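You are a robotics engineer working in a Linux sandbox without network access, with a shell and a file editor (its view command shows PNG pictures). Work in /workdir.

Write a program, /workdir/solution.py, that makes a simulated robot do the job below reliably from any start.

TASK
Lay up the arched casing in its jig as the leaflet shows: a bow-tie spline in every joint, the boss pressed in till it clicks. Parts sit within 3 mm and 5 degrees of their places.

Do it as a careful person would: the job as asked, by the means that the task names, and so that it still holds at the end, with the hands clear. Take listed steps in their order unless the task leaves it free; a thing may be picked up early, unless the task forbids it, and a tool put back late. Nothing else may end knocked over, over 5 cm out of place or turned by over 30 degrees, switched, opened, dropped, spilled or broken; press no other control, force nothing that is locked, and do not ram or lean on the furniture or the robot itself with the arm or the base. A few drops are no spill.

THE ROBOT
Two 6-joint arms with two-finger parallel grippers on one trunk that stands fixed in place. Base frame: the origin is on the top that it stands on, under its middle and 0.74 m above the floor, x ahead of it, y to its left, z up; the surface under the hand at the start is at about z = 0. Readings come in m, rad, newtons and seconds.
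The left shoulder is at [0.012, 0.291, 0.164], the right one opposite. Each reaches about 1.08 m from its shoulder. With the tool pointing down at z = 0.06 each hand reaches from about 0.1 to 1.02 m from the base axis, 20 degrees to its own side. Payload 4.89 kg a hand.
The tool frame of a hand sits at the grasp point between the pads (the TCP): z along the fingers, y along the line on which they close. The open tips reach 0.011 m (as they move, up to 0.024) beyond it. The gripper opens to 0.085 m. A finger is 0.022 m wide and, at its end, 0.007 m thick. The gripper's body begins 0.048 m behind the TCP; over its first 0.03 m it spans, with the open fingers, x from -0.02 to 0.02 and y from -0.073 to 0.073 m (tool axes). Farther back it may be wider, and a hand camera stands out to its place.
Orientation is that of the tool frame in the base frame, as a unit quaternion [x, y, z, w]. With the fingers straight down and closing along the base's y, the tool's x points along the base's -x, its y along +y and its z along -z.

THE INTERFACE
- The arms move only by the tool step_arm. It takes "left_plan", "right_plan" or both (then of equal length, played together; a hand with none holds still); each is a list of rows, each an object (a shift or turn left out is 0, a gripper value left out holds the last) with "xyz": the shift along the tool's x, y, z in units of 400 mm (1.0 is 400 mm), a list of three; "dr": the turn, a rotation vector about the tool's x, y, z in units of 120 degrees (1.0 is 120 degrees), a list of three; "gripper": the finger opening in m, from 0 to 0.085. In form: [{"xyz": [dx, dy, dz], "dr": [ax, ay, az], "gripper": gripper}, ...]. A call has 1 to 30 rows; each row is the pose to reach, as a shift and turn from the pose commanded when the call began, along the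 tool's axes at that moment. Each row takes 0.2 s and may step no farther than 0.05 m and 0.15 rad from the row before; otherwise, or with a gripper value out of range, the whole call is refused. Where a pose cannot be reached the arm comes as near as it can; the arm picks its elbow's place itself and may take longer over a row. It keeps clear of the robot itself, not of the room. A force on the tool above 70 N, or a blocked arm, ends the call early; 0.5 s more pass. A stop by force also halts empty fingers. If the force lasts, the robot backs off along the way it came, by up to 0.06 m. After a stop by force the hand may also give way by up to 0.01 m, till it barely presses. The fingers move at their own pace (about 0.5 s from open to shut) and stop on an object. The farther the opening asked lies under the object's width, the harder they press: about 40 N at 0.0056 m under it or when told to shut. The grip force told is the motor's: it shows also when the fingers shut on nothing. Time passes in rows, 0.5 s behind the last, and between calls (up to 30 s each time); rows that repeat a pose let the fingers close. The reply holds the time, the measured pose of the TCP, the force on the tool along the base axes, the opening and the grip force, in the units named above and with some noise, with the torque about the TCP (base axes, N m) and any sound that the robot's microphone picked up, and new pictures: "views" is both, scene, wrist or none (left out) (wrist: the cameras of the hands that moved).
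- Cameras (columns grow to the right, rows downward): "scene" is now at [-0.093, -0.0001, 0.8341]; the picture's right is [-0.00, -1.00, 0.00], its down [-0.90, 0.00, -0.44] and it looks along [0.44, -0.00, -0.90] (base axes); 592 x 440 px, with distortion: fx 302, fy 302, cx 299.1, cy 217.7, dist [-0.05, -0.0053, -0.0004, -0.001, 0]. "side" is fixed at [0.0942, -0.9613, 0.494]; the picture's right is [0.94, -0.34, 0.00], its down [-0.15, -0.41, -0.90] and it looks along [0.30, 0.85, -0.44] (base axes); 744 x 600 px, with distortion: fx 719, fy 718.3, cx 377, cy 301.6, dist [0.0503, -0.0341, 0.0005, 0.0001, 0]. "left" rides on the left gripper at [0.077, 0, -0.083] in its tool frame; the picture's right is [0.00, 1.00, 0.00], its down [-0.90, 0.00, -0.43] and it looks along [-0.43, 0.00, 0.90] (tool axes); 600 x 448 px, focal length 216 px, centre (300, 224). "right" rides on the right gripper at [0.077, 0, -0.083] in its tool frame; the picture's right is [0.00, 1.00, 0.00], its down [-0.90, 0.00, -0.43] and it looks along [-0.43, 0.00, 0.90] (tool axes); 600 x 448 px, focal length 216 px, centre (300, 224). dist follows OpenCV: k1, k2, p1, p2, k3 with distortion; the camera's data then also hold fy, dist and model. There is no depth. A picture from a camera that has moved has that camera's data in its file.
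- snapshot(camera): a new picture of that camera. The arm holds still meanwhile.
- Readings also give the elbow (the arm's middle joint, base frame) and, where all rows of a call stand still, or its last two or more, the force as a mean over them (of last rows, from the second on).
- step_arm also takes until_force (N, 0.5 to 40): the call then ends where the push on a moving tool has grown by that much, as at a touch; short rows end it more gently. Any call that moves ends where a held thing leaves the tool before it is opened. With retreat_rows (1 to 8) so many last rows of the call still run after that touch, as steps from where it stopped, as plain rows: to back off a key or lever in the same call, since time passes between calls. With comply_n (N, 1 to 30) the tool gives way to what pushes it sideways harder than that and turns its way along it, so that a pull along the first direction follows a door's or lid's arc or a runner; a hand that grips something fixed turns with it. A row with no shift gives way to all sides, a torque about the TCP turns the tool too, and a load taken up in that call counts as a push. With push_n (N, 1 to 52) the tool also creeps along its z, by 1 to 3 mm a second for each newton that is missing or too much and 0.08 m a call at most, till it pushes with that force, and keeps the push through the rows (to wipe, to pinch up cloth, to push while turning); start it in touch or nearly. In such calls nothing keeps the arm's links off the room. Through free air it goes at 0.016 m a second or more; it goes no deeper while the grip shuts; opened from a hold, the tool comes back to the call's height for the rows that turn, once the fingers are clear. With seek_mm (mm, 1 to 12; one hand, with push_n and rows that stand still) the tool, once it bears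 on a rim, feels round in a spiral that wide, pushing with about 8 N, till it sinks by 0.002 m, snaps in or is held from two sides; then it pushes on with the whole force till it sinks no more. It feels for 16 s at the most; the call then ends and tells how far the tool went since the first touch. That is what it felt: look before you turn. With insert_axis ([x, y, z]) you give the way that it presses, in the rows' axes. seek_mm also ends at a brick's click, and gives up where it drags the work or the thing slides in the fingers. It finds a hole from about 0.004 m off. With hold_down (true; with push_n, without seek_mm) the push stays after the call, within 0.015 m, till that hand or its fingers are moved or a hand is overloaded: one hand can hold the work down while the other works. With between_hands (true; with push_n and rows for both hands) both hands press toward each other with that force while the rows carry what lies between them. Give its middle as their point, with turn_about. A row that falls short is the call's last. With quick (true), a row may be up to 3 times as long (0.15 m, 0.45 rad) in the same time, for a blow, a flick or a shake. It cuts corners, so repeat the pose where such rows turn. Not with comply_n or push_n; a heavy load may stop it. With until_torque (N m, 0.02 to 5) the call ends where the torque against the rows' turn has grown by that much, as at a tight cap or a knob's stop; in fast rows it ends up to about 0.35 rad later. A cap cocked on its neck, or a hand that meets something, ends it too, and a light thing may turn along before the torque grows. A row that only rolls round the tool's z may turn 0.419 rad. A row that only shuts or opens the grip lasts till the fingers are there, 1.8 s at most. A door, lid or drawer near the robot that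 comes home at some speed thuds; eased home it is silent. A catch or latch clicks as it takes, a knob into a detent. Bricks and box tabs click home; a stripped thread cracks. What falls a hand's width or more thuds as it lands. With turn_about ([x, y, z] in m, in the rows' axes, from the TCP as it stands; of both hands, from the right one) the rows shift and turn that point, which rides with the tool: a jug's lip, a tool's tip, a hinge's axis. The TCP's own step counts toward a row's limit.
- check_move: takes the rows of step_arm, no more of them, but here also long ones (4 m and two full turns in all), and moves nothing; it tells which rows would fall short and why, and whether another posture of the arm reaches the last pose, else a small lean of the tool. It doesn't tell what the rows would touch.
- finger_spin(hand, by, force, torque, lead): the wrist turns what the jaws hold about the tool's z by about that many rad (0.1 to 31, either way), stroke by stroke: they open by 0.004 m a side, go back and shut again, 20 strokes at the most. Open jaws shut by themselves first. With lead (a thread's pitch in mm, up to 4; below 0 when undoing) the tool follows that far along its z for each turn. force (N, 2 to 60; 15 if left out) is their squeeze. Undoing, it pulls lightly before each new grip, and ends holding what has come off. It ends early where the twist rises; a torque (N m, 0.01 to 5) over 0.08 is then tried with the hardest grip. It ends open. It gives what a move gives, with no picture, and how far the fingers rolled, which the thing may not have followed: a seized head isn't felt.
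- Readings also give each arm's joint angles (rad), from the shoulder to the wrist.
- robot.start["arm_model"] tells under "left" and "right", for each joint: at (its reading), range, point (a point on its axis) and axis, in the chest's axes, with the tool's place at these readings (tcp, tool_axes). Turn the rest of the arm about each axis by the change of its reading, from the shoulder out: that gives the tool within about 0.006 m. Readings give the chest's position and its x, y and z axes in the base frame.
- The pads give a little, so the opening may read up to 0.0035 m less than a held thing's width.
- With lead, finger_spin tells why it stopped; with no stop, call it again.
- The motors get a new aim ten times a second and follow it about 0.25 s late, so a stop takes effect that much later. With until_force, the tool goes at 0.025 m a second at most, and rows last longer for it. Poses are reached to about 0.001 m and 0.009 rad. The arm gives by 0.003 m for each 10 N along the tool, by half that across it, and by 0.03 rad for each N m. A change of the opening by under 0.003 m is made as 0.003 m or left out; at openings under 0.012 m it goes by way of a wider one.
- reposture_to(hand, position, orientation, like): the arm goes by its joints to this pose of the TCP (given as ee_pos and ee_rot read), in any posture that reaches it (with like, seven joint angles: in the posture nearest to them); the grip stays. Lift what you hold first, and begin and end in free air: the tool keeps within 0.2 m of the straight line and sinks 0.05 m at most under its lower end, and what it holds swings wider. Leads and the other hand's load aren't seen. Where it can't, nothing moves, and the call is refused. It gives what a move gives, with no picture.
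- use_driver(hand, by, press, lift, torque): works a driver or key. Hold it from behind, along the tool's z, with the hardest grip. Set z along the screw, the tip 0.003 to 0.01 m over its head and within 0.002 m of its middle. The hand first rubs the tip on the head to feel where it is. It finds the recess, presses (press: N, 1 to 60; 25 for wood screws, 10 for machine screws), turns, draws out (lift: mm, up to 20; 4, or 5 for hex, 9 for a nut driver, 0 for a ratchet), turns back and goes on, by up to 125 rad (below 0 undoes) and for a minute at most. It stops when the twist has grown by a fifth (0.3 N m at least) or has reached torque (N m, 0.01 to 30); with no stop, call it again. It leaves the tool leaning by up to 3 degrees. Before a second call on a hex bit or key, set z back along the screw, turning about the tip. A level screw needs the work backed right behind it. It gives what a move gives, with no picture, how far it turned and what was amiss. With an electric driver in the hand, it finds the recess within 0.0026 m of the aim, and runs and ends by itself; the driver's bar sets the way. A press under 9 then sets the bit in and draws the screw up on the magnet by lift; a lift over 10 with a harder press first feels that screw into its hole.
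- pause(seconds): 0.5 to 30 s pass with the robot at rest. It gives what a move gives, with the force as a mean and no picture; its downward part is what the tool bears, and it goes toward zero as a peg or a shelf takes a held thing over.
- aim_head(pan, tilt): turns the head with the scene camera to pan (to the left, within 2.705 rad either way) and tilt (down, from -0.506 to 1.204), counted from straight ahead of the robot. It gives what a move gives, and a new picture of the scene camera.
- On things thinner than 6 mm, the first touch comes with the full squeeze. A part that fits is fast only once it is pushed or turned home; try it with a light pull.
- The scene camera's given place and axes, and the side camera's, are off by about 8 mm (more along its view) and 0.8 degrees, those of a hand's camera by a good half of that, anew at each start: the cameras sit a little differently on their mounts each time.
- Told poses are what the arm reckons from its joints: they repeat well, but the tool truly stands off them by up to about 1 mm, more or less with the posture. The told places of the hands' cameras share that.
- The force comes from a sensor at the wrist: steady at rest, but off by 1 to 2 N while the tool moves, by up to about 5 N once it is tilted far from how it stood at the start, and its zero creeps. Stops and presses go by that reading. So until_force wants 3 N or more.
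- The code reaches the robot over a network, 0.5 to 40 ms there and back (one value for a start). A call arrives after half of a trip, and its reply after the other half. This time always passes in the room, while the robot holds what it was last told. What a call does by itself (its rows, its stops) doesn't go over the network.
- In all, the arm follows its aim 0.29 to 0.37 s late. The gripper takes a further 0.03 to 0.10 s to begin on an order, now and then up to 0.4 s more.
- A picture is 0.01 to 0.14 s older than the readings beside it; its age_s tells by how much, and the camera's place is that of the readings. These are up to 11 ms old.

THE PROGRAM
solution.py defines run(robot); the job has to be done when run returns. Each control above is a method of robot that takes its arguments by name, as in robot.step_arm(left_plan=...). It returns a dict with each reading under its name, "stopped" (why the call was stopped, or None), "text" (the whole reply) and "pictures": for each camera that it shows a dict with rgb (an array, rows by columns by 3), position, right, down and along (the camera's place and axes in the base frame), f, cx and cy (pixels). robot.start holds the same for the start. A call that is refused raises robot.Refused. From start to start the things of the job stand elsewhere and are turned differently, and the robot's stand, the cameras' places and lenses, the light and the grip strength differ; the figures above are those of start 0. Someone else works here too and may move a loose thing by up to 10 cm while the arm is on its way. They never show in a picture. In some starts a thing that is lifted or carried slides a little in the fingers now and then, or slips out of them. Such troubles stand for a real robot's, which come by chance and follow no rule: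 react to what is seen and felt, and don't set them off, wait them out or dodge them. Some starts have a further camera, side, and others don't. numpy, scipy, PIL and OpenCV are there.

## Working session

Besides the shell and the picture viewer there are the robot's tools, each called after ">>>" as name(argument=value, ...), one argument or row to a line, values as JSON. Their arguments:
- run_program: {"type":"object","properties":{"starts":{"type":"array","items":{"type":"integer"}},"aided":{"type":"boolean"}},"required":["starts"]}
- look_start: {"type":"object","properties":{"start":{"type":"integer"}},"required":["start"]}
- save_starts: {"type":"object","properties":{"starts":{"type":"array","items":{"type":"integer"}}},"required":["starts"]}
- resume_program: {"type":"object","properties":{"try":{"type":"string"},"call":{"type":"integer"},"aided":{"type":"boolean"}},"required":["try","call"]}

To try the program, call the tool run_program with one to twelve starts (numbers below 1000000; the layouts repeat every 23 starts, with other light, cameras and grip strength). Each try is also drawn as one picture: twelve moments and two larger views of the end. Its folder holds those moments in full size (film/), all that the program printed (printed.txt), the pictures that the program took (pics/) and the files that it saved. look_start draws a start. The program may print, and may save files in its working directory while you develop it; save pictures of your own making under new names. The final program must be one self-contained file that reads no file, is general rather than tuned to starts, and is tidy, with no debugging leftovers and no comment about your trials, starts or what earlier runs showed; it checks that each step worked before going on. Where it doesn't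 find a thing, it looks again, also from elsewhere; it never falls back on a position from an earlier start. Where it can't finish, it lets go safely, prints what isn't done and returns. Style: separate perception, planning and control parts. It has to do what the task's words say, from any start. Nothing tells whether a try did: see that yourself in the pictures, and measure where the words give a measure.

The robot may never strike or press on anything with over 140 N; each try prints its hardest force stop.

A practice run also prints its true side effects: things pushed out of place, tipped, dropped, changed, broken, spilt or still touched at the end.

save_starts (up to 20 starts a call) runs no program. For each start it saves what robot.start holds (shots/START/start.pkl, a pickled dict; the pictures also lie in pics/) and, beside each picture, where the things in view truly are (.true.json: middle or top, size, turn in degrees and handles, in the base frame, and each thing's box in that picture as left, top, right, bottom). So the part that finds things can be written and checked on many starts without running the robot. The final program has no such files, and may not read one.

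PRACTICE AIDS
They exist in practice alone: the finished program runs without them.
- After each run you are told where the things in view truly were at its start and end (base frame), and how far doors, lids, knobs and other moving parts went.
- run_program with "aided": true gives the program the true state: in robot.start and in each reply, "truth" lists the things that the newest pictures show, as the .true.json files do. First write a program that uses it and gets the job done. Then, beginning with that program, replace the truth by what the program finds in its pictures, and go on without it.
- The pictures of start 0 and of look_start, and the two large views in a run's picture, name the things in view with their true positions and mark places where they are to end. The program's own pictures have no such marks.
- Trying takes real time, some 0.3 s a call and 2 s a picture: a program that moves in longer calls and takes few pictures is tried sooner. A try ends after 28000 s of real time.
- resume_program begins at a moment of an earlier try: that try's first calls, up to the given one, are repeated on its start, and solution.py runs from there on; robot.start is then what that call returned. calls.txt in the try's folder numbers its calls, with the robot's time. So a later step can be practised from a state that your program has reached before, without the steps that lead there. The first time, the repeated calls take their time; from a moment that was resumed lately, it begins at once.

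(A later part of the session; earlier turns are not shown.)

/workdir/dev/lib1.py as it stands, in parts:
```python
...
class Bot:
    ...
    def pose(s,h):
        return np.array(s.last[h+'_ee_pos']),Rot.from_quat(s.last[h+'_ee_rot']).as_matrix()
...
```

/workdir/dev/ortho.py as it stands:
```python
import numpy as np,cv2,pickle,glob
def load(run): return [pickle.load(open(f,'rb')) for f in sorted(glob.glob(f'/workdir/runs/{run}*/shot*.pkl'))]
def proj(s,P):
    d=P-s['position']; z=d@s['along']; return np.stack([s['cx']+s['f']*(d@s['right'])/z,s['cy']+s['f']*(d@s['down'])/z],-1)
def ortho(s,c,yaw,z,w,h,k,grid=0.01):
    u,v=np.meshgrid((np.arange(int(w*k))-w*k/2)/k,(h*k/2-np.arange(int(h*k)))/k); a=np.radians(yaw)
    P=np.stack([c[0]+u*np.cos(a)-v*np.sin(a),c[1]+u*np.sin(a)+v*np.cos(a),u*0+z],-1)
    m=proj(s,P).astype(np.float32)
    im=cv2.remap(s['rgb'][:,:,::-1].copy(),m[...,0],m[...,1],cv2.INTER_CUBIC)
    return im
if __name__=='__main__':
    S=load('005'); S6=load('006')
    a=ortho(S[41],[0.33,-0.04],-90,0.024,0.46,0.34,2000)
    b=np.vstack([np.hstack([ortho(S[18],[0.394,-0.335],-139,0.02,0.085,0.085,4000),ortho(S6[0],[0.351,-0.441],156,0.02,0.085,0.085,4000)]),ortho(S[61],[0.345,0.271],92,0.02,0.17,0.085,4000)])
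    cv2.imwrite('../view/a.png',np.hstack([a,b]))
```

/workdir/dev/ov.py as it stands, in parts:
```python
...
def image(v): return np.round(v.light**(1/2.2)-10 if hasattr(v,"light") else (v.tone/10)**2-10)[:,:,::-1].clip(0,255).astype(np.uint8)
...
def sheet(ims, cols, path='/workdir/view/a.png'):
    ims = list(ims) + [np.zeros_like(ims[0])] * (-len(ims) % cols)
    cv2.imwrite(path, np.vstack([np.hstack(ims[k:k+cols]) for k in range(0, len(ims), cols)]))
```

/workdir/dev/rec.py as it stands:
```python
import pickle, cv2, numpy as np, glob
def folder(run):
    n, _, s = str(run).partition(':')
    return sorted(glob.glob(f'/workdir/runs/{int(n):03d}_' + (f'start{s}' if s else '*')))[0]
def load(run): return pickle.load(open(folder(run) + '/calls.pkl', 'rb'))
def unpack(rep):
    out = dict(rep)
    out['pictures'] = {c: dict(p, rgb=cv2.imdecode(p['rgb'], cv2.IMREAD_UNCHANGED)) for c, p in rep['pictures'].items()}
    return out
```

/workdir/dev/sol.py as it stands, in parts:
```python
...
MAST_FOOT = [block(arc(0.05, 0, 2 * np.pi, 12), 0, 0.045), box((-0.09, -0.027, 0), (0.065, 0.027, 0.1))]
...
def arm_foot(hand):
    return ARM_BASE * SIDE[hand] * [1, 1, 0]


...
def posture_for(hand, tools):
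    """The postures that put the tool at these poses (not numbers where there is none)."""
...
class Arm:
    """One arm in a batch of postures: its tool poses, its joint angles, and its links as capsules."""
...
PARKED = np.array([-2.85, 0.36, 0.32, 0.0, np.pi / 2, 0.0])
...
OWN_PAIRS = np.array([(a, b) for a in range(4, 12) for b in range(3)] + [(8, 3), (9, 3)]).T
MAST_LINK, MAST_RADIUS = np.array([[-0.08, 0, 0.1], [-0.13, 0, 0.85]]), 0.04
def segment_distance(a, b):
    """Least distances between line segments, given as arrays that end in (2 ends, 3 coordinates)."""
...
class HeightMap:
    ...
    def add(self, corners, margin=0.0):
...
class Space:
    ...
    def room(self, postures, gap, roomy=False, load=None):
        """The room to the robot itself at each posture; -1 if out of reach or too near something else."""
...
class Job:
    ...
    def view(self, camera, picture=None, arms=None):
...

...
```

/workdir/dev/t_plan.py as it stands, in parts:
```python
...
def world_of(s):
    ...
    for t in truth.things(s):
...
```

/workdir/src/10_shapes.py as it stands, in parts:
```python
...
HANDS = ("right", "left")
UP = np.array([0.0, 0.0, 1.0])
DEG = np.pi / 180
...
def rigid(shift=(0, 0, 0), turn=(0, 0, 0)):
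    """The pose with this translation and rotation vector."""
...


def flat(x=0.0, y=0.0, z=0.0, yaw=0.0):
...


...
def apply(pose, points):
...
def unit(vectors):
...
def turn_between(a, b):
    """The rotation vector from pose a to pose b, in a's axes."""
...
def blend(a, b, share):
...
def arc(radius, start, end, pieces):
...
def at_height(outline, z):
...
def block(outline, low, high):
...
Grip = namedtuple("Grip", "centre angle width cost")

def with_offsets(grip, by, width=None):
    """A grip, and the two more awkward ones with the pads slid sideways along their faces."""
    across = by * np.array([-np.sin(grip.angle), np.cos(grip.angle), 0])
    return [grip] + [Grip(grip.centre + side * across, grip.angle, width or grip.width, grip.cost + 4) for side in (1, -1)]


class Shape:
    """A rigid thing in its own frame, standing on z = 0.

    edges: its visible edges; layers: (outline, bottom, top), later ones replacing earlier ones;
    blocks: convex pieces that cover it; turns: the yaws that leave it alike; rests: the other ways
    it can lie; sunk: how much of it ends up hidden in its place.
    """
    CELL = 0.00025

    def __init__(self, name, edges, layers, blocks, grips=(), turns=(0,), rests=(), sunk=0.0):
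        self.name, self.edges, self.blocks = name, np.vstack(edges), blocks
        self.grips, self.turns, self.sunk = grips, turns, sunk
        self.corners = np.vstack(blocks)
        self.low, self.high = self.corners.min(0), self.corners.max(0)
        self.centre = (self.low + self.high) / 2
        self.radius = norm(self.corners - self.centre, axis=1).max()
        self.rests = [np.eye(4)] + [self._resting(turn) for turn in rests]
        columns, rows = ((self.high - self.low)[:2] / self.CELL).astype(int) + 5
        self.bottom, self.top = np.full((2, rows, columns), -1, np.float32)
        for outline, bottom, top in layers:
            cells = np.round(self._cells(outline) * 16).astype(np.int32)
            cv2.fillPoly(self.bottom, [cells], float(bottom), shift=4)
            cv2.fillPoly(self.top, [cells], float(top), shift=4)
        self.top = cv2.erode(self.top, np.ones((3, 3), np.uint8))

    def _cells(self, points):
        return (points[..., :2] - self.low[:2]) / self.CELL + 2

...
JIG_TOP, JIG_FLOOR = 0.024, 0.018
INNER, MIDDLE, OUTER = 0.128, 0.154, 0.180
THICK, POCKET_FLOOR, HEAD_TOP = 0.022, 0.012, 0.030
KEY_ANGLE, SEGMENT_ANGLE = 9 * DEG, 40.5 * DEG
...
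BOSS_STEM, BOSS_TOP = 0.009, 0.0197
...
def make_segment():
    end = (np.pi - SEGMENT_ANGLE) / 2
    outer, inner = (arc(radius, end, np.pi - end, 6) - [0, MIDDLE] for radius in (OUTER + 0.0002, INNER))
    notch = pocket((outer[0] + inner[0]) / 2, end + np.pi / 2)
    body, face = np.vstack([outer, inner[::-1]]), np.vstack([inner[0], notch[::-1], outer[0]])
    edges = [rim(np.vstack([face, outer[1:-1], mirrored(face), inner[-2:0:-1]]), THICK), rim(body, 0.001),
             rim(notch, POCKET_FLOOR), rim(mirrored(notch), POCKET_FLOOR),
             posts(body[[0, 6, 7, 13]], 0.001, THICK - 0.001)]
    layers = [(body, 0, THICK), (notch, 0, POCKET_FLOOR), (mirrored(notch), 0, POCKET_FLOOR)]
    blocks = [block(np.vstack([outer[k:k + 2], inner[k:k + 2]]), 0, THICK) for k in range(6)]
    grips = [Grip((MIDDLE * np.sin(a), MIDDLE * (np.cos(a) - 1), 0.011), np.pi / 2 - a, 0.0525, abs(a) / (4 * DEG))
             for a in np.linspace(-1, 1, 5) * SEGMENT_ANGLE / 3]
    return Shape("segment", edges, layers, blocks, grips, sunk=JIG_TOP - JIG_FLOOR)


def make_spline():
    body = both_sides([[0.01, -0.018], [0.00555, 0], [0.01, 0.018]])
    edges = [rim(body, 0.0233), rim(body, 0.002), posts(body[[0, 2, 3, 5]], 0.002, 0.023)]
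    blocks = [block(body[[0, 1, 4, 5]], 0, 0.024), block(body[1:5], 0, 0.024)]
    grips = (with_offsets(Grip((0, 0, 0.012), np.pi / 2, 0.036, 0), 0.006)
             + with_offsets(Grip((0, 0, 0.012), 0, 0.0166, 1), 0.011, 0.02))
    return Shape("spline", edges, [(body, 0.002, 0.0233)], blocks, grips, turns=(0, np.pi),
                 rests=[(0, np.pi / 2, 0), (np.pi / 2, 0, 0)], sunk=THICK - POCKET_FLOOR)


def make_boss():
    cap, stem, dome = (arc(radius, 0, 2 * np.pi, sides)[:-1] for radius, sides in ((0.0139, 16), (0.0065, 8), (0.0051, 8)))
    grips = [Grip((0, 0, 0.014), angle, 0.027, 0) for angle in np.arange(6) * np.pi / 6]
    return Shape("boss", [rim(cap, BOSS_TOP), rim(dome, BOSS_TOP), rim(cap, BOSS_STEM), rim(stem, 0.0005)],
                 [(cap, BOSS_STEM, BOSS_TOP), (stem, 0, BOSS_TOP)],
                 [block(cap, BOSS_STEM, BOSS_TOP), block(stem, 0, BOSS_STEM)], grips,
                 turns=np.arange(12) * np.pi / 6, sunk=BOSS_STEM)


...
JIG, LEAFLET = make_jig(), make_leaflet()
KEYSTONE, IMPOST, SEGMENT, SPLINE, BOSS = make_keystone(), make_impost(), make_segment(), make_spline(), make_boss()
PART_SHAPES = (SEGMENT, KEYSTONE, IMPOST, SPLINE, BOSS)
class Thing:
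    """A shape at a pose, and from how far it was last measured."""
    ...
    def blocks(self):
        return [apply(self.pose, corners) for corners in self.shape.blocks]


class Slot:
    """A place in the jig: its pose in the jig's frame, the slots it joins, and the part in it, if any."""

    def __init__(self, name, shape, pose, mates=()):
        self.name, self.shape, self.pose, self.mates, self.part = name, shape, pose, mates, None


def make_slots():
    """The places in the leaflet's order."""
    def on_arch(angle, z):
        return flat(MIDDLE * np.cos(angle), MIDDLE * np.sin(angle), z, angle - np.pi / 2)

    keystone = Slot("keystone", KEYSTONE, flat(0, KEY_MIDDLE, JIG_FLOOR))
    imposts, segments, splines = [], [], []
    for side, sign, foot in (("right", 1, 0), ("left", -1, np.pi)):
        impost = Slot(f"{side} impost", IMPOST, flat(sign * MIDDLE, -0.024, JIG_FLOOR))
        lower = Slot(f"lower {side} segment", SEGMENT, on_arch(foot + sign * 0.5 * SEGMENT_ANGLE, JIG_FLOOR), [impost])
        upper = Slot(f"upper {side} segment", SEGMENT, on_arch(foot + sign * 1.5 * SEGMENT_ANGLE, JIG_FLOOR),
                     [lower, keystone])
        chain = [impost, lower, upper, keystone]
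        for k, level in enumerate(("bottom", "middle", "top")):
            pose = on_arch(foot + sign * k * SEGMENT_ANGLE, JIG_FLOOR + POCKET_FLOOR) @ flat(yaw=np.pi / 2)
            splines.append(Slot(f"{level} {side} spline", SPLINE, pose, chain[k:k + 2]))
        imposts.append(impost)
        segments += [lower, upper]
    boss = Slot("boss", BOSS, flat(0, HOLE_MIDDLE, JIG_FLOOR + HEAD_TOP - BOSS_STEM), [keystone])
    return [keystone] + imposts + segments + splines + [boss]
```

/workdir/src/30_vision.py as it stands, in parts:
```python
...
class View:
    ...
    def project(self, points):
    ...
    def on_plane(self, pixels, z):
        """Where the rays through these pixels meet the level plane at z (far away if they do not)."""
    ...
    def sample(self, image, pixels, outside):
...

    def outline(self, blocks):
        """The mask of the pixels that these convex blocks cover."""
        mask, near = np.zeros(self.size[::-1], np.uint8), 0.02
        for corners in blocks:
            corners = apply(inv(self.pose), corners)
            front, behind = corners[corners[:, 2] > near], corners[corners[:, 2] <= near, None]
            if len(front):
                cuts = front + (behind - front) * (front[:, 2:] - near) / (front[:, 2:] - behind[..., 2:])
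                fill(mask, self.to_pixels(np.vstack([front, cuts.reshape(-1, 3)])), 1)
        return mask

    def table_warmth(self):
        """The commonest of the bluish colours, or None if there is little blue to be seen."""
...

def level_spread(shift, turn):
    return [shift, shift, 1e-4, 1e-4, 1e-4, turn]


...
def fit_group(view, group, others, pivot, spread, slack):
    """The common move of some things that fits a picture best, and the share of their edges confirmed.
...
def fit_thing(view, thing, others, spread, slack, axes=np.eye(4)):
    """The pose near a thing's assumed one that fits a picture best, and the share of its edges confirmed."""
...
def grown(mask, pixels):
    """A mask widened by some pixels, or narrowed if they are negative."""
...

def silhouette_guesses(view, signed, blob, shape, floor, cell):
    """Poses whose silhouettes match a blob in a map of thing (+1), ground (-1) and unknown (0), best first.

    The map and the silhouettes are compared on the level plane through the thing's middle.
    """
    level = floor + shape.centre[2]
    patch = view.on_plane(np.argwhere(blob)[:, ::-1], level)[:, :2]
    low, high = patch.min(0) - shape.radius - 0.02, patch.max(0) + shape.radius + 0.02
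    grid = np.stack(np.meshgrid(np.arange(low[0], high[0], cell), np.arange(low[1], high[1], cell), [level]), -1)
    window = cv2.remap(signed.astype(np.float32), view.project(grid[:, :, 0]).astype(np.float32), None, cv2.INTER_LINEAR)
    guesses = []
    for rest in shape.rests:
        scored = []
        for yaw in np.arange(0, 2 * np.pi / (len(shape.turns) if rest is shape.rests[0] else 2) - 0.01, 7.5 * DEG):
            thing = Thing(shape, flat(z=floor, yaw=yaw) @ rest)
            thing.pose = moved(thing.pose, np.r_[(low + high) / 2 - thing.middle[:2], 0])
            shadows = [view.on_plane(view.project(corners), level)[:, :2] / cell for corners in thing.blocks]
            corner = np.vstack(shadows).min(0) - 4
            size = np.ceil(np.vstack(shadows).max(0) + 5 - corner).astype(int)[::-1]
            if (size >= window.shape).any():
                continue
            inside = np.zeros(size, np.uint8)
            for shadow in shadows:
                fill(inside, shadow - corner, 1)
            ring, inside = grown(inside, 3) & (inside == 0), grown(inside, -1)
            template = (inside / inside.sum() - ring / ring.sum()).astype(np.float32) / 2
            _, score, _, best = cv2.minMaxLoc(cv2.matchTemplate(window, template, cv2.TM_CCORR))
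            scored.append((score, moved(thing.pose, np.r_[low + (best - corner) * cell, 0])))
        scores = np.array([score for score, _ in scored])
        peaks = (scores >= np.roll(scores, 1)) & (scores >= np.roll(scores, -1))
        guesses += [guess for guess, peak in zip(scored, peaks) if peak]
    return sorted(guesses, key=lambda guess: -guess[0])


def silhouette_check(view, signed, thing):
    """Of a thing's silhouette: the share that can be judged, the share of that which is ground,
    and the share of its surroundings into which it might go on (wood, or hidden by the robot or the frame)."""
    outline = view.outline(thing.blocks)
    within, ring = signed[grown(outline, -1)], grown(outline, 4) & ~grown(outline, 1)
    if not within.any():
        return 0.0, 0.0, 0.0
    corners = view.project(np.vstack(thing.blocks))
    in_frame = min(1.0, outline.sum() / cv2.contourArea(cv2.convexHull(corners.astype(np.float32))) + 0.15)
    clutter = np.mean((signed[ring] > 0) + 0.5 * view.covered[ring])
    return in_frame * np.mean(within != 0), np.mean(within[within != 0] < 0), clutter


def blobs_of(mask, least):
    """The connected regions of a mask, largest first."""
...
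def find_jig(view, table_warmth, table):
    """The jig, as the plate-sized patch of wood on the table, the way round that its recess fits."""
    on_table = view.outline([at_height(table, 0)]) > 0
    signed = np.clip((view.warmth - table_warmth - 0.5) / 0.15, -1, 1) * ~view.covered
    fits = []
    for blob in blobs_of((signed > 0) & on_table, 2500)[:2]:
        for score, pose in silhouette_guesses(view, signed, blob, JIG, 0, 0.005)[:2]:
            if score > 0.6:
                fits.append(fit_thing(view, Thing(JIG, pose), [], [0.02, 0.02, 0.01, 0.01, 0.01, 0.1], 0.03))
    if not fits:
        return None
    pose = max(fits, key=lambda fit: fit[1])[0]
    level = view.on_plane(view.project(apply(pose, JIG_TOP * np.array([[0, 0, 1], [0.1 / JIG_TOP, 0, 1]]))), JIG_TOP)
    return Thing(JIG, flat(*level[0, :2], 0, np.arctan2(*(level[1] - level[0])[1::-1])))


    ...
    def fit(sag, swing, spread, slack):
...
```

```bash
cd /workdir/dev && python - <<'E'
from rec import *
for run in ['9:0','9:1','9:3','9:4']+[f'10:{s}' for s in (6,7,8,9,10,11,12,13,16)]:
    log=load(run); seq=[]
    for k,(n,kw,r) in enumerate(log):
        b=[t for t in r.get('truth') or [] if 'boss' in t['name']]
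        if b:
            v=(round(b[0]['centre'][2]*1000), b[0]['tilt'])
            if not seq or seq[-1][1]!=v: seq.append((k,v, 'S' if 'seek_mm' in kw else 'P' if 'push_n' in kw else 'U' if 'until_force' in kw else ''))
    print(run, ' '.join(f'{s}{z}/{t}' for k,(z,t),s in seq))
E
cat slides.py | head -40; cat /tmp/collect.txt; cat collect.py
```

```text
9:0 10/0 11/7 72/7 110/7 73/7 62/7 U56/7 S55/7 P50/1 51/0 51/1
9:1 10/0 10/4 70/4 109/4 74/10 61/10 60/10 61/10 U57/12 S55/22 P54/21 55/20 U54/20 S54/15 P54/18 54/17
9:3 10/0 71/0 110/0 73/0 61/0 60/0 61/0 U57/0 S51/1 P50/0
9:4 10/0 10/1 71/1 95/0 110/1 73/1 61/1 U56/1 S51/1 P50/0
10:6 10/0 10/3 70/3 97/2 113/3 73/2 61/2 62/2 U56/3 S52/2 P50/1 50/0
10:7 10/0 10/3 70/3 111/2 72/2 60/2 U56/2 S52/2 52/3 P50/1 50/0
10:8 10/0 11/1 71/1 111/1 73/1 61/1 U57/1 S51/1 51/0 P50/1 50/0
10:9 10/0 10/3 70/3 113/2 73/3 61/3 U56/3 S52/2 51/0 P50/0
10:10 10/0 10/2 71/2 114/2 74/2 62/2 61/2 U56/2 S54/3 53/1 P50/0
10:11 10/0 10/1 71/1 96/13 117/3 85/3 73/3 74/3 U65/3 54/9 P50/1 50/0
10:12 10/0 10/2 70/2 114/1 73/1 61/1 U56/1 S52/2 P50/0
10:13 10/0 10/1 69/1 92/10 111/1 72/1 60/1 U52/1 51/0 P50/0
10:16 10/0 70/0 113/0 74/0 62/0 61/0 U56/0 S51/0 P50/1 50/0
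"""Changes of the true hold during carries, from aided runs."""
import sys
from rec import *
from scipy.spatial.transform import Rotation
np.set_printoptions(precision=0, suppress=True)
for run in sys.argv[1:]:
    log=load(run); prev=None; n=0; out=[]
    for k,(name,kw,r) in enumerate(log):
        if name!='step_arm' or not r.get('truth'): continue
        h='left' if 'left_plan' in kw else 'right'
        if 'left the tool' in r['text']: out.append(f"  #{k} DROP {prev and prev[0]} at {r[h+'_ee_pos']} rows {len(kw[h+'_plan'])} {r['stopped'][:20]}")
        if not (r[h+'_gripper_force']>10 and r[h+'_finger_gap']>.008): prev=None; continue
        R=Rotation.from_quat(r[h+'_ee_rot']).as_matrix(); p=np.array(r[h+'_ee_pos'])
        t=min(r['truth'],key=lambda t:np.linalg.norm(t['centre']-p)); c=(t['centre']-p)@R*1000
        if np.linalg.norm(c)>70: continue
        yaw=(t['yaw']-np.degrees(np.arctan2(R[1,1],R[0,1])))
        cur=(t['name'].split()[-1],c,t['tilt'],round(np.degrees(np.arccos(min(1,-R[2,2])))),p[2],r['clock'])
        if prev is None: n+=1
        elif (np.linalg.norm(c-prev[1])>1.7 or abs(cur[2]-prev[2])>2 and abs(cur[3]-prev[3])<2) and 'push_n' not in kw and not r['stopped']:
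            out.append(f"  #{k} {cur[0]} moved {c-prev[1]} tilt {prev[2]}->{cur[2]} lean {prev[3]}->{cur[3]} z {prev[4]}->{cur[4]} dt {cur[5]-prev[5]:.1f}")
        prev=cur
    print(run,n,'carries'); out and print('\n'.join(out))
"""Store the inputs of the perception calls of recorded runs: data/<run>.pkl"""
from replay import *
import os, copy
os.makedirs('data', exist_ok=True)
for run in sys.argv[1:]:
    m = module(run); out = []
    def tap(owner, name, pack):
        f = getattr(owner, name)
        def g(*a):
            e = pack(*a); r = f(*a)
            e.update(kind=name, call=m.FAKE.k, truth=m.FAKE.log[m.FAKE.k][2].get('truth')); out.append(e); return r
        setattr(owner, name, g)
    vf = m.Job.view; last = {}
    def view(j, camera, picture=None, arms=None):
        picture = picture or j.driver.picture(camera); arms = arms or j.arms()
        last.update(cam=camera, picture=dict(picture, rgb=cv2.imencode('.png', picture['rgb'])[1]), mount=j.mounts[camera].copy(), tools={h: j.driver.tool(h) for h in m.HANDS}, gaps={h: j.driver.gap(h) for h in m.HANDS}, arm_tools={a.hand: (a.tools[0], a.gap) for a in arms})
        return vf(j, camera, picture, arms)
    m.Job.view = view
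    def world(w): return dict(table=w.table, jig=w.jig.pose.copy(), leaflet=w.leaflet.pose, placed={s.name: s.part.pose.copy() for s in w.slots if s.part}, loose=[(p.shape.name, p.pose.copy(), p.seen_from) for p in w.loose], blue=copy.deepcopy(w.blue))
    tap(m, 'measure_hold', lambda v, t, s, h, w, *more: dict(last, tool=t, shape=s.name, hold=h, width=w))
    tap(m.World, 'goal_for', lambda w, v, s, c: dict(last, world=world(w), slot=s.name, carried=c.pose))
    tap(m.World, 'inspect', lambda w, v, s, *g: dict(last, world=world(w), slot=s.name))
    tap(m.World, 'read_close_view', lambda w, v, h: dict(last, world=world(w)))
    play(m, run)
    pickle.dump(out, open(f'data/{run.replace(":", "_")}.pkl', 'wb')); print(run, len(out))
```

```bash
cd /workdir/dev && pkill -f collect.py; cat t_parts.py | head -30; python - <<'E'
from t_plan import *
ims=[]
for s in (2,19,5,21):
    W=world_of(s); im=np.full((460,700,3),255,np.uint8)
    def px(p): return np.round(np.c_[350-(p[:,1]-W.jig.pose[1,3])*560, 400-p[:,0]*560]).astype(np.int32)
    for t in [W.jig,W.leaflet]+W.loose:
        for b in t.blocks: cv2.polylines(im,[cv2.convexHull(px(b))],True,(0,0,0),1)
    for b in MAST_FOOT+[block(arm_foot(h)[:2]+arc(.076,0,2*np.pi,16),0,.06) for h in HANDS]: cv2.polylines(im,[cv2.convexHull(px(b))],True,(0,0,255),1)
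    cv2.polylines(im,[px(W.table)],True,(255,0,0),1); cv2.putText(im,str(s),(10,30),0,1,(0,0,0),2); ims.append(im)
from ov import sheet
sheet(ims,2)
E
```

```text
from t_scene import *
import sol
from ortho import load
J=pickle.load(open('jigs.pkl','rb')); M=pickle.load(open('jigfit.pkl','rb'))[0]
mount={h:rigid(M[h][:3],M[h][3:6]) for h in HANDS}
NAME={'tap':KEYSTONE,'ree':IMPOST,'cur':SEGMENT,'bow':SPLINE,'rou':BOSS}
def draw(v,W):
    im=((v.tone/10)**2-10)[:,:,::-1].clip(0,255).astype(np.uint8); im[v.covered]=im[v.covered]//2+np.uint8([0,0,60])
    for t in W.loose:
        m=match_edges(v,t.shape,inv(v.pose)@t.pose,[],2)
        for p in v.project(apply(t.pose,m.points)): cv2.circle(im,np.round(p).astype(int).tolist(),0,(0,255,0))
        cv2.putText(im,t.shape.name[:3],(v.project(t.middle[None])[0]+[12,0]).astype(int).tolist(),0,.4,(0,255,255))
    for b in W.strays: cv2.polylines(im,[cv2.convexHull(v.project(b).astype(np.int32))],True,(255,0,255))
    return im
if __name__=='__main__':
    st=truth.start(0); v=view_of(st,'scene'); tb=find_table(v,v.table_warmth())
    S=load('005')[0:68:3]+load('006')[0:15:3]+load('007')[1:6]; ims=[]
    log=[]
    for i,s in enumerate(S):
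        W=World(tb,Thing(JIG,flat(.256,-.030,0,-90*DEG)),Thing(LEAFLET,J[0][1])); t0=time.time(); log.clear()
        v=view_of(s['reading'],s['cam'],s,mount[s['cam']]); W.read_close_view(v,s['cam']); out=[]
        for p in W.loose:
            t=min([t for t in truth.things(0) if NAME.get(t['name'][:3]) is p.shape],key=lambda t:norm(t['centre'][:2]-p.middle[:2]))
            e=(np.degrees(np.arctan2(p.pose[1,0],p.pose[0,0]))-t['yaw']); per=360/len(p.shape.turns); e=(e+per/2)%per-per/2
            out.append(f"{p.shape.name[:3]} {norm(t['centre'][:2]-p.middle[:2])*1000:.0f}/{e:.0f}"+('' if p.pose[2,2]>.9 else ' LYING'))
        print(i,round(time.time()-t0,1),len(W.strays),'|'.join(out),*([log] if i in (6,7,20) else []))
        if i in (0,3,6,11,14,20,23,28,29): ims.append(draw(v,W))
    cv2.imwrite('../view/a.png',np.vstack([np.hstack(ims[k:k+3]) for k in (0,3,6)]))
```

View /workdir/view/a.png

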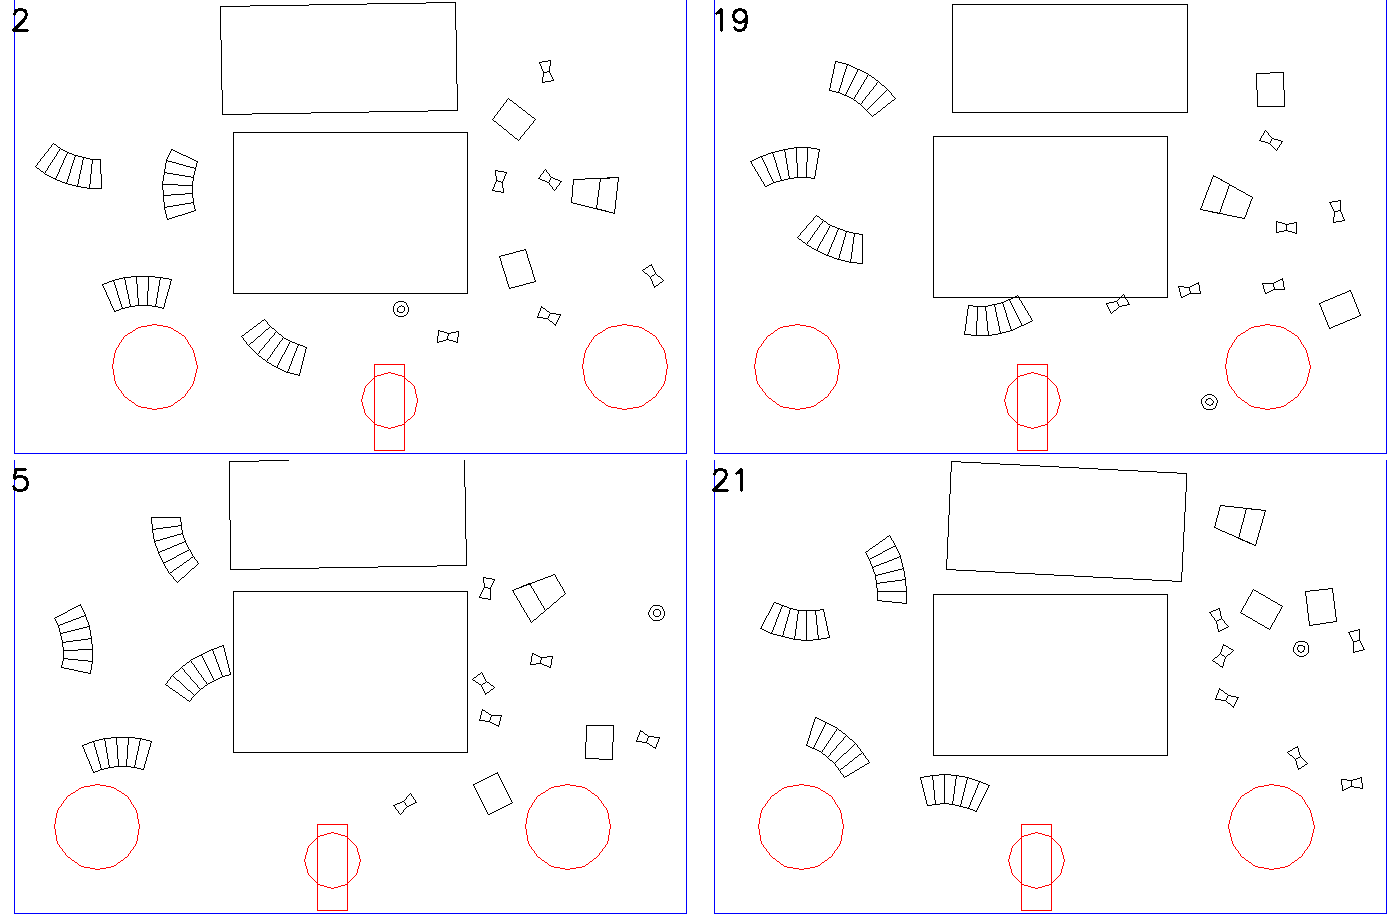

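```bash
cd /workdir/dev && cat > t_ref.py <<'E'
from ds import *
from rec import load
def gaps(hand,tool,gap):
    a=Arm(hand,posture_for(hand,tool),gap); o=Arm(HANDS[hand=='right'],PARKED); out=[]
    fixed=list(zip(Arm.LINKS[:4],o.links[0,:4],Arm.RADII[:4]))+[('mast',MAST_LINK,MAST_RADIUS)]
    for i in range(2,12):
        for n,l,r in fixed: out.append((float(segment_distance(a.links[0,i],l)-Arm.RADII[i]-r),Arm.LINKS[i],'other '+n))
    for i,j in OWN_PAIRS.T: out.append((float(segment_distance(a.links[0,i],a.links[0,j])-Arm.RADII[i]-Arm.RADII[j]),Arm.LINKS[i],Arm.LINKS[j]))
    return [(round(d*1000),x,y) for d,x,y in sorted(out)[:4]], a.joints[0]
if __name__=='__main__':
  log=load('10:5')
  for k in (160,164,168,172,176):
    r=log[k-2][2]; cur=rigid(r['right_ee_pos'],Rotation.from_quat(r['right_ee_rot']).as_rotvec())
    for row in log[k][1]['right_plan']:
        t=cur@rigid(np.array(row['xyz'])*.4,np.array(row['dr'])*120*DEG); print(k,t[:3,3]*1000,*gaps('right',t,r['right_finger_gap']))
E
python t_ref.py; ls; grep -l "meet the" ../runs/*/printed.txt | head; grep -oh "row [0-9]*: [a-z' ]*" ../runs/*/printed.txt ../runs/*/log.txt | sed 's/row [0-9]*: //' | sort | uniq -c
```

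```text
160 [194.45 346.41  61.16] [(43, 'knuckles', 'other base'), (44, 'finger 2', 'other base'), (74, 'camera', 'other base'), (79, 'gripper', 'other base')] [1.17 0.69 1.63 2.82 1.4  2.84]
160 [194.89 354.19  32.29] [(38, 'knuckles', 'other base'), (44, 'finger 2', 'other base'), (71, 'camera', 'other base'), (74, 'gripper', 'other base')] [1.17 0.75 1.62 2.87 1.4  2.85]
164 [193.88 346.88  61.59] [(43, 'knuckles', 'other base'), (43, 'finger 1', 'other base'), (78, 'gripper', 'other base'), (95, 'knuckles', 'other shoulder')] [ 1.17  0.69  1.63  2.82  1.4  -0.3 ]
164 [194.35 354.66  32.59] [(37, 'knuckles', 'other base'), (43, 'finger 1', 'other base'), (73, 'gripper', 'other base'), (92, 'upper arm', 'other mast')] [ 1.18  0.75  1.61  2.87  1.4  -0.3 ]
168 [196.83 364.75  61.25] [(40, 'knuckles', 'other base'), (41, 'finger 2', 'other base'), (67, 'camera', 'other base'), (73, 'gripper', 'other base')] [1.16 0.72 1.56 2.76 1.34 2.72]
168 [196.35 372.57  32.38] [(35, 'knuckles', 'other base'), (41, 'finger 2', 'other base'), (65, 'camera', 'other base'), (68, 'gripper', 'other base')] [1.16 0.78 1.55 2.81 1.35 2.73]
172 [196.27 364.66  61.13] [(40, 'knuckles', 'other base'), (40, 'finger 1', 'other base'), (73, 'gripper', 'other base'), (89, 'knuckles', 'other shoulder')] [ 1.16  0.72  1.56  2.76  1.34 -0.41]
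172 [195.85 372.4   32.14] [(35, 'knuckles', 'other base'), (41, 'finger 1', 'other base'), (68, 'gripper', 'other base'), (92, 'upper arm', 'other mast')] [ 1.17  0.78  1.54  2.8   1.35 -0.41]
176 [193.68 336.5   51.42] [(50, 'finger 2', 'other base'), (62, 'knuckles', 'other base'), (100, 'camera', 'other base'), (102, 'upper arm', 'other mast')] [1.12 0.79 1.82 3.49 1.27 2.89]
176 [194.45 349.71  24.48] [(48, 'finger 2', 'other base'), (52, 'knuckles', 'other base'), (92, 'camera', 'other base'), (95, 'gripper', 'other base')] [1.13 0.86 1.77 3.51 1.27 2.9 ]
avg.py
calls.py
col.py
collect.py
data
ds.py
epi.py
fitjig.py
fitparts.py
geo.py
hist.py
jigfit.pkl
jigs.pkl
layouts.py
lg.sh
lib0.py
lib1.py
mounts.pkl
near.py
ortho.py
ov.py
pic.py
probe.py
probefit.py
rec.py
replay.py
slides.py
sol.py
stick.py
t2.py
t_bias.py
t_boss.py
t_calib.py
t_fitedges.py
t_fitmodel.py
t_hold.py
t_hold2.py
t_parts.py
t_plan.py
t_ref.py
t_scene.py
truth.py
../runs/004_start0/printed.txt
../runs/006_start0/printed.txt
     11 the arm would meet the robot's body
```

```bash
cd /workdir && cp -r src /workdir/dev/src_v10 && python - <<'E'
import re
def sub(path, pairs):
    s=open(path).read()
    for a,b in pairs:
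        assert s.count(a)==1, (path, a, s.count(a))
        s=s.replace(a,b)
    open(path,'w').write(s)

sub('src/10_shapes.py', [
('''def with_offsets(grip, by, width=None):
    """A grip, and the two more awkward ones with the pads slid sideways along their faces."""
    across = by * np.array([-np.sin(grip.angle), np.cos(grip.angle), 0])
    return [grip] + [Grip(grip.centre + side * across, grip.angle, width or grip.width, grip.cost + 4) for side in (1, -1)]
''','''def with_offsets(grip, *offsets, width=None):
    """A grip, and the more awkward ones with the pads slid sideways along their faces."""
    across = np.array([-np.sin(grip.angle), np.cos(grip.angle), 0])
    return [grip] + [Grip(grip.centre + side * by * across, grip.angle, width or grip.width, grip.cost + 4 + 2 * k)
                     for k, by in enumerate(offsets) for side in (1, -1)]
'''),
('''    it can lie; sunk: how much of it ends up hidden in its place.
''','''    it can lie; sunk: how much of it ends up hidden in its place; proud: how far above that place
    it is let go, to be pressed home.
'''),
('rests=(), sunk=0.0):','rests=(), sunk=0.0, proud=0.0):'),
('self.grips, self.turns, self.sunk = grips, turns, sunk','self.grips, self.turns, self.sunk, self.proud = grips, turns, sunk, proud'),
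('''        self.top = cv2.erode(self.top, np.ones((3, 3), np.uint8))
''','''        self.top = cv2.erode(self.top, np.ones((3, 3), np.uint8))
        highest = np.argwhere(self.top == self.top.max()).mean(0)[::-1]
        self.crown = np.r_[self.low[:2] + (highest - 2) * self.CELL, self.top.max()]
'''),
('0.036, 0), 0.006)','0.036, 0), 0.006, 0.01)'),
('0.0166, 1), 0.011, 0.02))','0.0166, 1), 0.011, width=0.02))'),
('turns=np.arange(12) * np.pi / 6, sunk=BOSS_STEM)','turns=np.arange(12) * np.pi / 6, rests=[(50 * DEG, 0, 0), (np.pi / 2, 0, 0)], sunk=BOSS_STEM,\n                 proud=0.004)'),
('for a in np.linspace(-1, 1, 5) * SEGMENT_ANGLE / 3]','for a in np.linspace(-1, 1, 5) * SEGMENT_ANGLE / 4]'),
('''        return [apply(self.pose, corners) for corners in self.shape.blocks]
''','''        return [apply(self.pose, corners) for corners in self.shape.blocks]

    @property
    def corners(self):
        return apply(self.pose, self.shape.corners)

    @property
    def crown(self):
        return apply(self.pose, self.shape.crown[None])[0]

    @property
    def upright(self):
        return self.pose[2, 2] > 0.95

    @property
    def raised(self):
        """Whether it lies on something else than the table."""
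        return self.corners[:, 2].min() > 0.008
'''),
])

sub('src/30_vision.py', [
('def silhouette_guesses(view, signed, blob, shape, floor, cell):','''def yaws_of(shape, rest):
    """The yaws to try for a shape that lies in one of its ways."""
    return np.arange(0, 2 * np.pi / (len(shape.turns) if rest is shape.rests[0] else 1) - 0.01, 7.5 * DEG)


def plane_grid(low, high, cell, z):
    return np.stack(np.meshgrid(np.arange(low[0], high[0], cell), np.arange(low[1], high[1], cell), [z]), -1)[:, :, 0]


def silhouette_guesses(view, signed, blob, shape, rests, cell):'''),
('    level = floor + shape.centre[2]\n','    level = shape.centre[2]\n'),
('''    grid = np.stack(np.meshgrid(np.arange(low[0], high[0], cell), np.arange(low[1], high[1], cell), [level]), -1)
    window = cv2.remap(signed.astype(np.float32), view.project(grid[:, :, 0]).astype(np.float32), None, cv2.INTER_LINEAR)
    guesses = []
    for rest in shape.rests:
        scored = []
        for yaw in np.arange(0, 2 * np.pi / (len(shape.turns) if rest is shape.rests[0] else 2) - 0.01, 7.5 * DEG):
            thing = Thing(shape, flat(z=floor, yaw=yaw) @ rest)
''','''    window = view.resample(signed, plane_grid(low, high, cell, level))
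    guesses = []
    for rest in rests:
        scored = []
        for yaw in yaws_of(shape, rest):
            thing = Thing(shape, flat(yaw=yaw) @ rest)
'''),
('''        scores = np.array([score for score, _ in scored])
        peaks = (scores >= np.roll(scores, 1)) & (scores >= np.roll(scores, -1))
        guesses += [guess for guess, peak in zip(scored, peaks) if peak]
    return sorted(guesses, key=lambda guess: -guess[0])
''','''        guesses += peaks_of(scored)
    return sorted(guesses, key=lambda guess: -guess[0])


def peaks_of(scored):
    """Of scored guesses that go round in yaw, those that beat their neighbours."""
    scores = np.array([score for score, _ in scored])
    peaks = (scores >= np.roll(scores, 1)) & (scores >= np.roll(scores, -1))
    return [guess for guess, peak in zip(scored, peaks) if peak]


def outline_guesses(view, known, centre, shape, rest, floor):
    """Scored poses near a point at which a shape's top edges lie on edges that the known things do not explain.

    Directions are compared as complex numbers with the angle doubled, so that it does not matter which side is darker.
    """
    cell, half = 0.001, 0.1 + shape.radius
    explained = view.covered.astype(np.uint8)
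    for thing in known:
        ends = np.clip(view.project(apply(thing.pose, thing.shape.edges)), -5000, 5000)
        cv2.polylines(explained, np.round(ends).astype(np.int32), False, 1, 2)
    edges = apply(rest, shape.edges)
    edges = edges[edges[..., 2].min(1) > edges[..., 2].max() - 0.009]
    grid = plane_grid(centre - half, centre + half, cell, floor + edges[..., 2].mean())
    down, right = np.gradient(view.resample(view.colour, grid), axis=(0, 1))
    field = ((right + 1j * down) ** 2).sum(2)
    field *= (view.resample(1 - explained, grid) > 0.5) / (np.abs(field) + 0.03 ** 2)
    field = cv2.GaussianBlur(np.dstack([field.real, field.imag]).astype(np.float32), (0, 0), 1.2)

    ends = edges[..., 0] + 1j * edges[..., 1]
    ends = ends[np.abs(ends[:, 1] - ends[:, 0]) > cell]
    strokes = [np.linspace(a, b, int(abs(b - a) / cell)) for a, b in ends]
    points = np.concatenate(strokes)
    normals = np.repeat(-np.exp(2j * np.angle(ends[:, 1] - ends[:, 0])), [len(stroke) for stroke in strokes])
    middle, scored = int(np.abs(points).max() / cell) + 1, []
    for yaw in yaws_of(shape, rest):
        at, values = points * np.exp(1j * yaw) / cell + middle * (1 + 1j), normals * np.exp(2j * yaw) / len(points)
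        template = np.zeros((2 * middle + 1, 2 * middle + 1, 2), np.float32)
        np.add.at(template, tuple(np.round([at.imag, at.real]).astype(int)), np.c_[values.real, values.imag])
        _, score, _, best = cv2.minMaxLoc(cv2.matchTemplate(field, template, cv2.TM_CCORR))
        scored.append((score, flat(*(centre[:2] - half + (np.array(best) + middle) * cell), floor, yaw) @ rest))
    return peaks_of(scored)
'''),
('''    def outline(self, blocks):''','''    def resample(self, image, points):
        """What an image of this view shows at a grid of points in the room."""
        return cv2.remap(image.astype(np.float32), self.project(points).astype(np.float32), None, cv2.INTER_LINEAR)

    def outline(self, blocks):'''),
('silhouette_guesses(view, signed, blob, JIG, 0, 0.005)','silhouette_guesses(view, signed, blob, JIG, JIG.rests, 0.005)'),
('corners = view.project(np.vstack(thing.blocks))','corners = view.project(thing.corners)'),
])
E
cat > src/40_world.py <<'E'
CLOSE_VIEW = 0.25


def in_good_sight(eye, points):
    """Whether points on the table are near enough, and seen steeply enough, to tell parts apart."""
    rays = eye - points
    return (norm(rays, axis=-1) < 0.5) & (unit(rays)[..., 2] > 0.55)


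def footprint_distance(thing, points):
    """How far points are from a thing's bounding box, seen from above."""
    local = apply(inv(thing.pose), points * [1, 1, 0] + thing.middle * UP)
    return norm(local - np.clip(local, thing.shape.low, thing.shape.high), axis=1)


class World:
    """What is known of the table: the jig, the leaflet, the parts, and where parts may still hide.

    loose: the parts that are not seated; strays: wood that was seen but not recognised; upset: the shapes
    of which a part may have fallen over; spots: points on the table, with the doubt that a part lies there.
    """

    def __init__(self, table, jig, leaflet):
        self.table, self.jig, self.leaflet = table, jig, leaflet
        self.slots, self.loose, self.strays, self.upset = make_slots(), [], [], set()
        self.blue = {}
        spots = plane_grid(table.min(0), table.max(0), 0.01, 0.0).reshape(-1, 3)
        self.spots = spots[[cv2.pointPolygonTest(table, tuple(spot[:2]), True) > 0.02 for spot in spots]]
        self.doubt = np.ones(len(self.spots))
        self.bare = np.zeros(len(self.spots), bool)

    def place_of(self, slot):
        return self.jig.pose @ slot.pose

    def placed(self):
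        return [slot.part for slot in self.slots if slot.part]

    def things(self, without=None):
        return [thing for thing in [self.jig] + self.placed() + self.loose if thing is not without]

    def lacking(self):
        """The shapes of which fewer are known than the job needs."""
        return [shape for shape in PART_SHAPES if sum(part.shape is shape for part in self.loose)
                < sum(slot.shape is shape and not slot.part for slot in self.slots)]

    def rests_of(self, shape):
        return shape.rests if shape in self.upset else shape.rests[:1]

    def same_part(self, part):
        """A part as it is known now, turned like its earlier record; None unless seen there from close by."""
        for other in self.loose:
            if other.shape is part.shape and other.seen_from < CLOSE_VIEW and norm(other.middle - part.middle) < 0.012:
                other.pose = min((other.pose @ flat(yaw=turn) for turn in part.shape.turns),
                                 key=lambda pose: norm(turn_between(pose, part.pose)))
                if norm(turn_between(other.pose, part.pose)) < 20 * DEG:
                    return other
        return None

    # ---- parts on the table --------------------------------------------------------------------------

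    def signed_map(self, view, camera):
        """Per pixel: +1 for wood on the table, -1 for the bare table, 0 where the bare table cannot show."""
        blue = view.table_warmth()
        if blue is not None:
            self.blue.setdefault(camera, []).append(blue)
        if camera not in self.blue:
            return np.zeros_like(view.warmth)
        fixtures = [corners for thing in [self.jig, self.leaflet] + self.placed() for corners in thing.blocks]
        hidden = view.covered | (view.outline([at_height(self.table, 0)]) == 0) | grown(view.outline(fixtures), 2)
        signed = np.clip((view.warmth - np.median(self.blue[camera]) - 0.25) / 0.1, -1, 1)
        return (signed * ~hidden).astype(np.float32)

    def unexplained(self, view, signed, slack):
        known = view.outline([corners for part in self.loose for corners in part.blocks])
        return signed * ~grown(known, slack)

    def read_overview(self, view):
        """Renew from a head picture where unknown parts may lie, and forget those that are gone."""
        signed = self.signed_map(view, "scene")
        for part in list(self.loose):
            self._follow(view, signed, part)
        signed = self.unexplained(view, signed, 6)
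        wood, blue = (cv2.blur((sign * signed > 0.3).astype(np.float32), (7, 7)) for sign in (1, -1))
        pixels = view.project(self.spots)
        self.bare = view.sample(blue, pixels, 0) > 0.97
        self.doubt = np.where(view.sample(wood, pixels, 0) > 0.1, 10, np.where(self.bare, 0.02, 1.0))
        for thing in self.things() + [self.leaflet]:
            self.doubt[footprint_distance(thing, self.spots) < 0.005] = 0

    def read_close_view(self, view, hand):
        """Follow the known parts in a hand's picture, and add those that are new."""
        signed = self.signed_map(view, hand)
        for part in list(self.loose):
            self._follow(view, signed, part)
        self.strays = []
        waiting = blobs_of(self.unexplained(view, signed, 3) > 0.3, 40)
        while waiting:
            blob = waiting.pop(0)
            patch = view.on_plane(np.argwhere(blob)[:, ::-1], 0.012)
            extent = np.ptp(patch, axis=0).max()
            if not 0.012 < extent < 0.3 or not in_good_sight(view.eye, patch.mean(0)):
                continue
            part = self._identify(view, signed, blob, [shape for shape in PART_SHAPES if shape.radius < extent])
            if part:
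                self.loose = [other for other in self.loose if norm(other.middle - part.middle) > 0.018] + [part]
                waiting += blobs_of(blob & (self.unexplained(view, signed, 3) > 0.3), 60)
            elif np.median(signed[blob]) > 0.9:
                self.strays.append(block(cv2.convexHull(patch[:, :2].astype(np.float32))[:, 0], 0, HEAD_TOP))
        seen = view.sample(signed, view.project(self.spots), 0) * in_good_sight(view.eye, self.spots)
        self.bare = (self.bare | (seen < -0.5)) & (seen < 0.5)
        self.doubt[seen < -0.5] *= 0.01
        self.doubt[seen > 0] *= 0.5
        for part in self.loose:
            self.doubt[footprint_distance(part, self.spots) < 0.01] = 0

    def _follow(self, view, signed, part):
        """Measure a known part anew if this picture allows it, and forget it if it is no longer there."""
        judged, ground, _ = silhouette_check(view, signed, part)
        distance = norm(part.middle - view.eye)
        in_sight = in_good_sight(view.eye, part.middle)
        against_table = in_sight and judged > 0.6 and part.pose[2, 2] != 0 and not part.raised
        uncovered = not view.sample(view.covered, view.project(part.corners), True).mean() > 0.2
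        if against_table and distance < max(1.2 * part.seen_from, CLOSE_VIEW):
            self.loose.remove(part)
            alike = [shape for shape in PART_SHAPES if 0.6 < shape.radius / part.shape.radius < 1.6]
            found = self._identify(view, signed, view.outline(part.blocks) > 0, alike, part)
            if found or (judged < 0.85 and ground < 0.15):
                self.loose.append(found or part)
        elif judged > 0.3 and ground > (0.45 if against_table else 0.8):
            self.loose.remove(part)
        elif in_sight and distance < CLOSE_VIEW and uncovered:
            spread = FREE_SPREAD if part.raised else level_spread(0.002, 0.06)
            pose, support = fit_thing(view, part, self.things(part), spread, 0.004)
            if support > 0.5:
                part.pose, part.seen_from = pose, distance
            elif part.raised and support < 0.35:
                self.loose.remove(part)

    def _identify(self, view, signed, blob, shapes, expected=None):
        """The part on the table that best explains a blob, if any does."""
        signed = self.unexplained(view, signed, 1)
        guesses = [(score, shape, pose) for shape in shapes for score, pose
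                   in silhouette_guesses(view, signed, blob, shape, self.rests_of(shape), shape.radius / 25)[:4]]
        guesses.sort(key=lambda guess: -guess[0])
        parts = [Thing(shape, pose) for score, shape, pose in guesses[:6] if score > max(0.5, guesses[0][0] - 0.15)]
        best, best_mark = None, 0.45
        for part in parts + ([Thing(expected.shape, expected.pose)] if expected else []):
            part.pose, support = fit_thing(view, part, self.things(), level_spread(0.004, 0.12), 0.005)
            part.seen_from = norm(part.middle - view.eye)
            judged, ground, clutter = silhouette_check(view, signed, part)
            mark = support - 2 * ground - 0.5 * clutter - 0.08 * (not part.upright)
            plain = judged > 0.5 if expected else judged > 0.65 and clutter < 0.15 + 3 * part.shape.radius
            if mark > best_mark and plain and blob[view.outline(part.blocks) > 0].any():
                best, best_mark = part, mark
        return best

    # ---- parts in and on the jig ---------------------------------------------------------------------

    def find_on_jig(self, view, shape, centre):
        """Look near a point for a part that lies on the jig or against it, where colour does not set it off."""
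        guesses = [(score, Thing(shape, pose), floor) for rest in self.rests_of(shape)
                   for floor in (0, JIG_TOP, JIG_FLOOR + THICK)
                   for score, pose in outline_guesses(view, self.things(), centre, shape, rest, floor)]
        best, best_support = None, 0.6
        for score, part, floor in sorted(guesses, key=lambda guess: -guess[0])[:16]:
            if score > 0.2 and np.abs(self._levels_under(part.corners) - floor).min() < 0.01:
                for _ in range(2):
                    part.pose, support = fit_thing(view, part, self.things(), FREE_SPREAD, 0.004)
                if support > best_support and all(norm(part.middle - other.middle) > 0.012 for other in self.things()):
                    best, best_support = part, support
        if best:
            self.loose.append(best)

    def _levels_under(self, points):
        return np.max([(footprint_distance(thing, points) < 0.001) * thing.corners[:, 2].max()
                       for thing in [self.jig] + self.placed()], 0)

    def register(self, view, slot):
        """How far the jig appears moved in this view, judged near a slot by its edges and the parts in it."""
        move, support = fit_group(view, [self.jig] + self.placed(), self.loose, flat(*self.place_of(slot)[:3, 3]),
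                                  [0.001, 0.001, 0.0005, 0.0015, 0.0015, 0.003], 0.002)
        return move if support > 0.3 else None

    def goal_for(self, view, slot, carried):
        """Where a part has to go as this view has it: its slot, shifted to suit the parts that it joins."""
        move = self.register(view, slot)
        if move is None:
            return None
        place = move @ self.place_of(slot)
        others = [Thing(thing.shape, move @ thing.pose) for thing in self.things()] + [carried]
        shifts = []
        for mate in slot.mates:
            guess = Thing(mate.shape, move @ mate.part.pose)
            pose, support = fit_thing(view, guess, others, level_spread(0.0003, 0.004), 0.0015)
            if support > 0.3:
                mate.part.pose = inv(move) @ pose
            joint = blend(slot.pose, mate.pose, 0.7) if slot.shape is SEGMENT else slot.pose
            seen = inv(place) @ move @ mate.part.pose @ inv(mate.pose) @ joint
            shifts.append(seen[:3, 3] - (inv(slot.pose) @ joint)[:3, 3])
        shift = np.mean(shifts, 0) if shifts else np.zeros(3)
        return place @ (along_arch(shift[0]) if slot.shape is SEGMENT else flat(*shift[:2]))

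    def inspect(self, view, slot, felt):
        """The part near a slot as this view shows it, or None; and whether it sits there properly.

        felt: the pose at which the hand left it.
        """
        move = self.register(view, slot)
        if move is None:
            return None, False
        others = [Thing(thing.shape, move @ thing.pose) for thing in self.things(slot.part)]
        place = self.place_of(slot)
        slid = [move @ place @ along_arch(by) for by in (0.003, -0.003) if slot.shape is SEGMENT]
        fits = [fit_thing(view, Thing(slot.shape, guess), others, [0.001, 0.001, 0.0005, 0.01, 0.01, 0.02], 0.003)
                for guess in [move @ place, felt] + slid]
        pose, support = max(fits, key=lambda fit: fit[1] + 0.04 * (fit is fits[0]))
        if support < 0.35:
            return None, False
        part = Thing(slot.shape, inv(move) @ pose, norm(pose[:3, 3] - view.eye))
        askew = turn_between(place, part.pose) * [1, 1, slot.shape is not BOSS]
        return part, norm(part.pose[:3, 3] - place[:3, 3]) < 0.002 and norm(askew) < 3 * DEG
E
python - <<'E'
def sub(path, pairs):
    s=open(path).read()
    for a,b in pairs:
        assert s.count(a)==1, (path, a, s.count(a))
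        s=s.replace(a,b)
    open(path,'w').write(s)
sub('/workdir/src/40_world.py',[(' and part.pose[2, 2] != 0',''),("uncovered = not view.sample(view.covered, view.project(part.corners), True).mean() > 0.2","uncovered = view.sample(view.covered, view.project(part.corners), True).mean() < 0.2")])
sub('/workdir/src/30_vision.py',[('''def level_spread(shift, turn):''','''FREE_SPREAD = [0.003, 0.003, 0.003, 0.08, 0.08, 0.08]


def level_spread(shift, turn):''')])
sub('/workdir/src/10_shapes.py',[('''def make_slots():''','''def along_arch(by):
    """A segment's pose, in its own frame, after it has slid a short way along its recess."""
    return flat(by, 0, 0, -by / MIDDLE)


def make_slots():''')])
open('/workdir/dev/edit.py','w').write('''def sub(path, *pairs):
    path = path if path.startswith('/') else '/workdir/src/' + path
    s = open(path).read()
    for a, b in pairs:
        assert s.count(a) == 1, (path, a, s.count(a))
        s = s.replace(a, b)
    open(path, 'w').write(s)
''')
E
```

```text
(no output)
```

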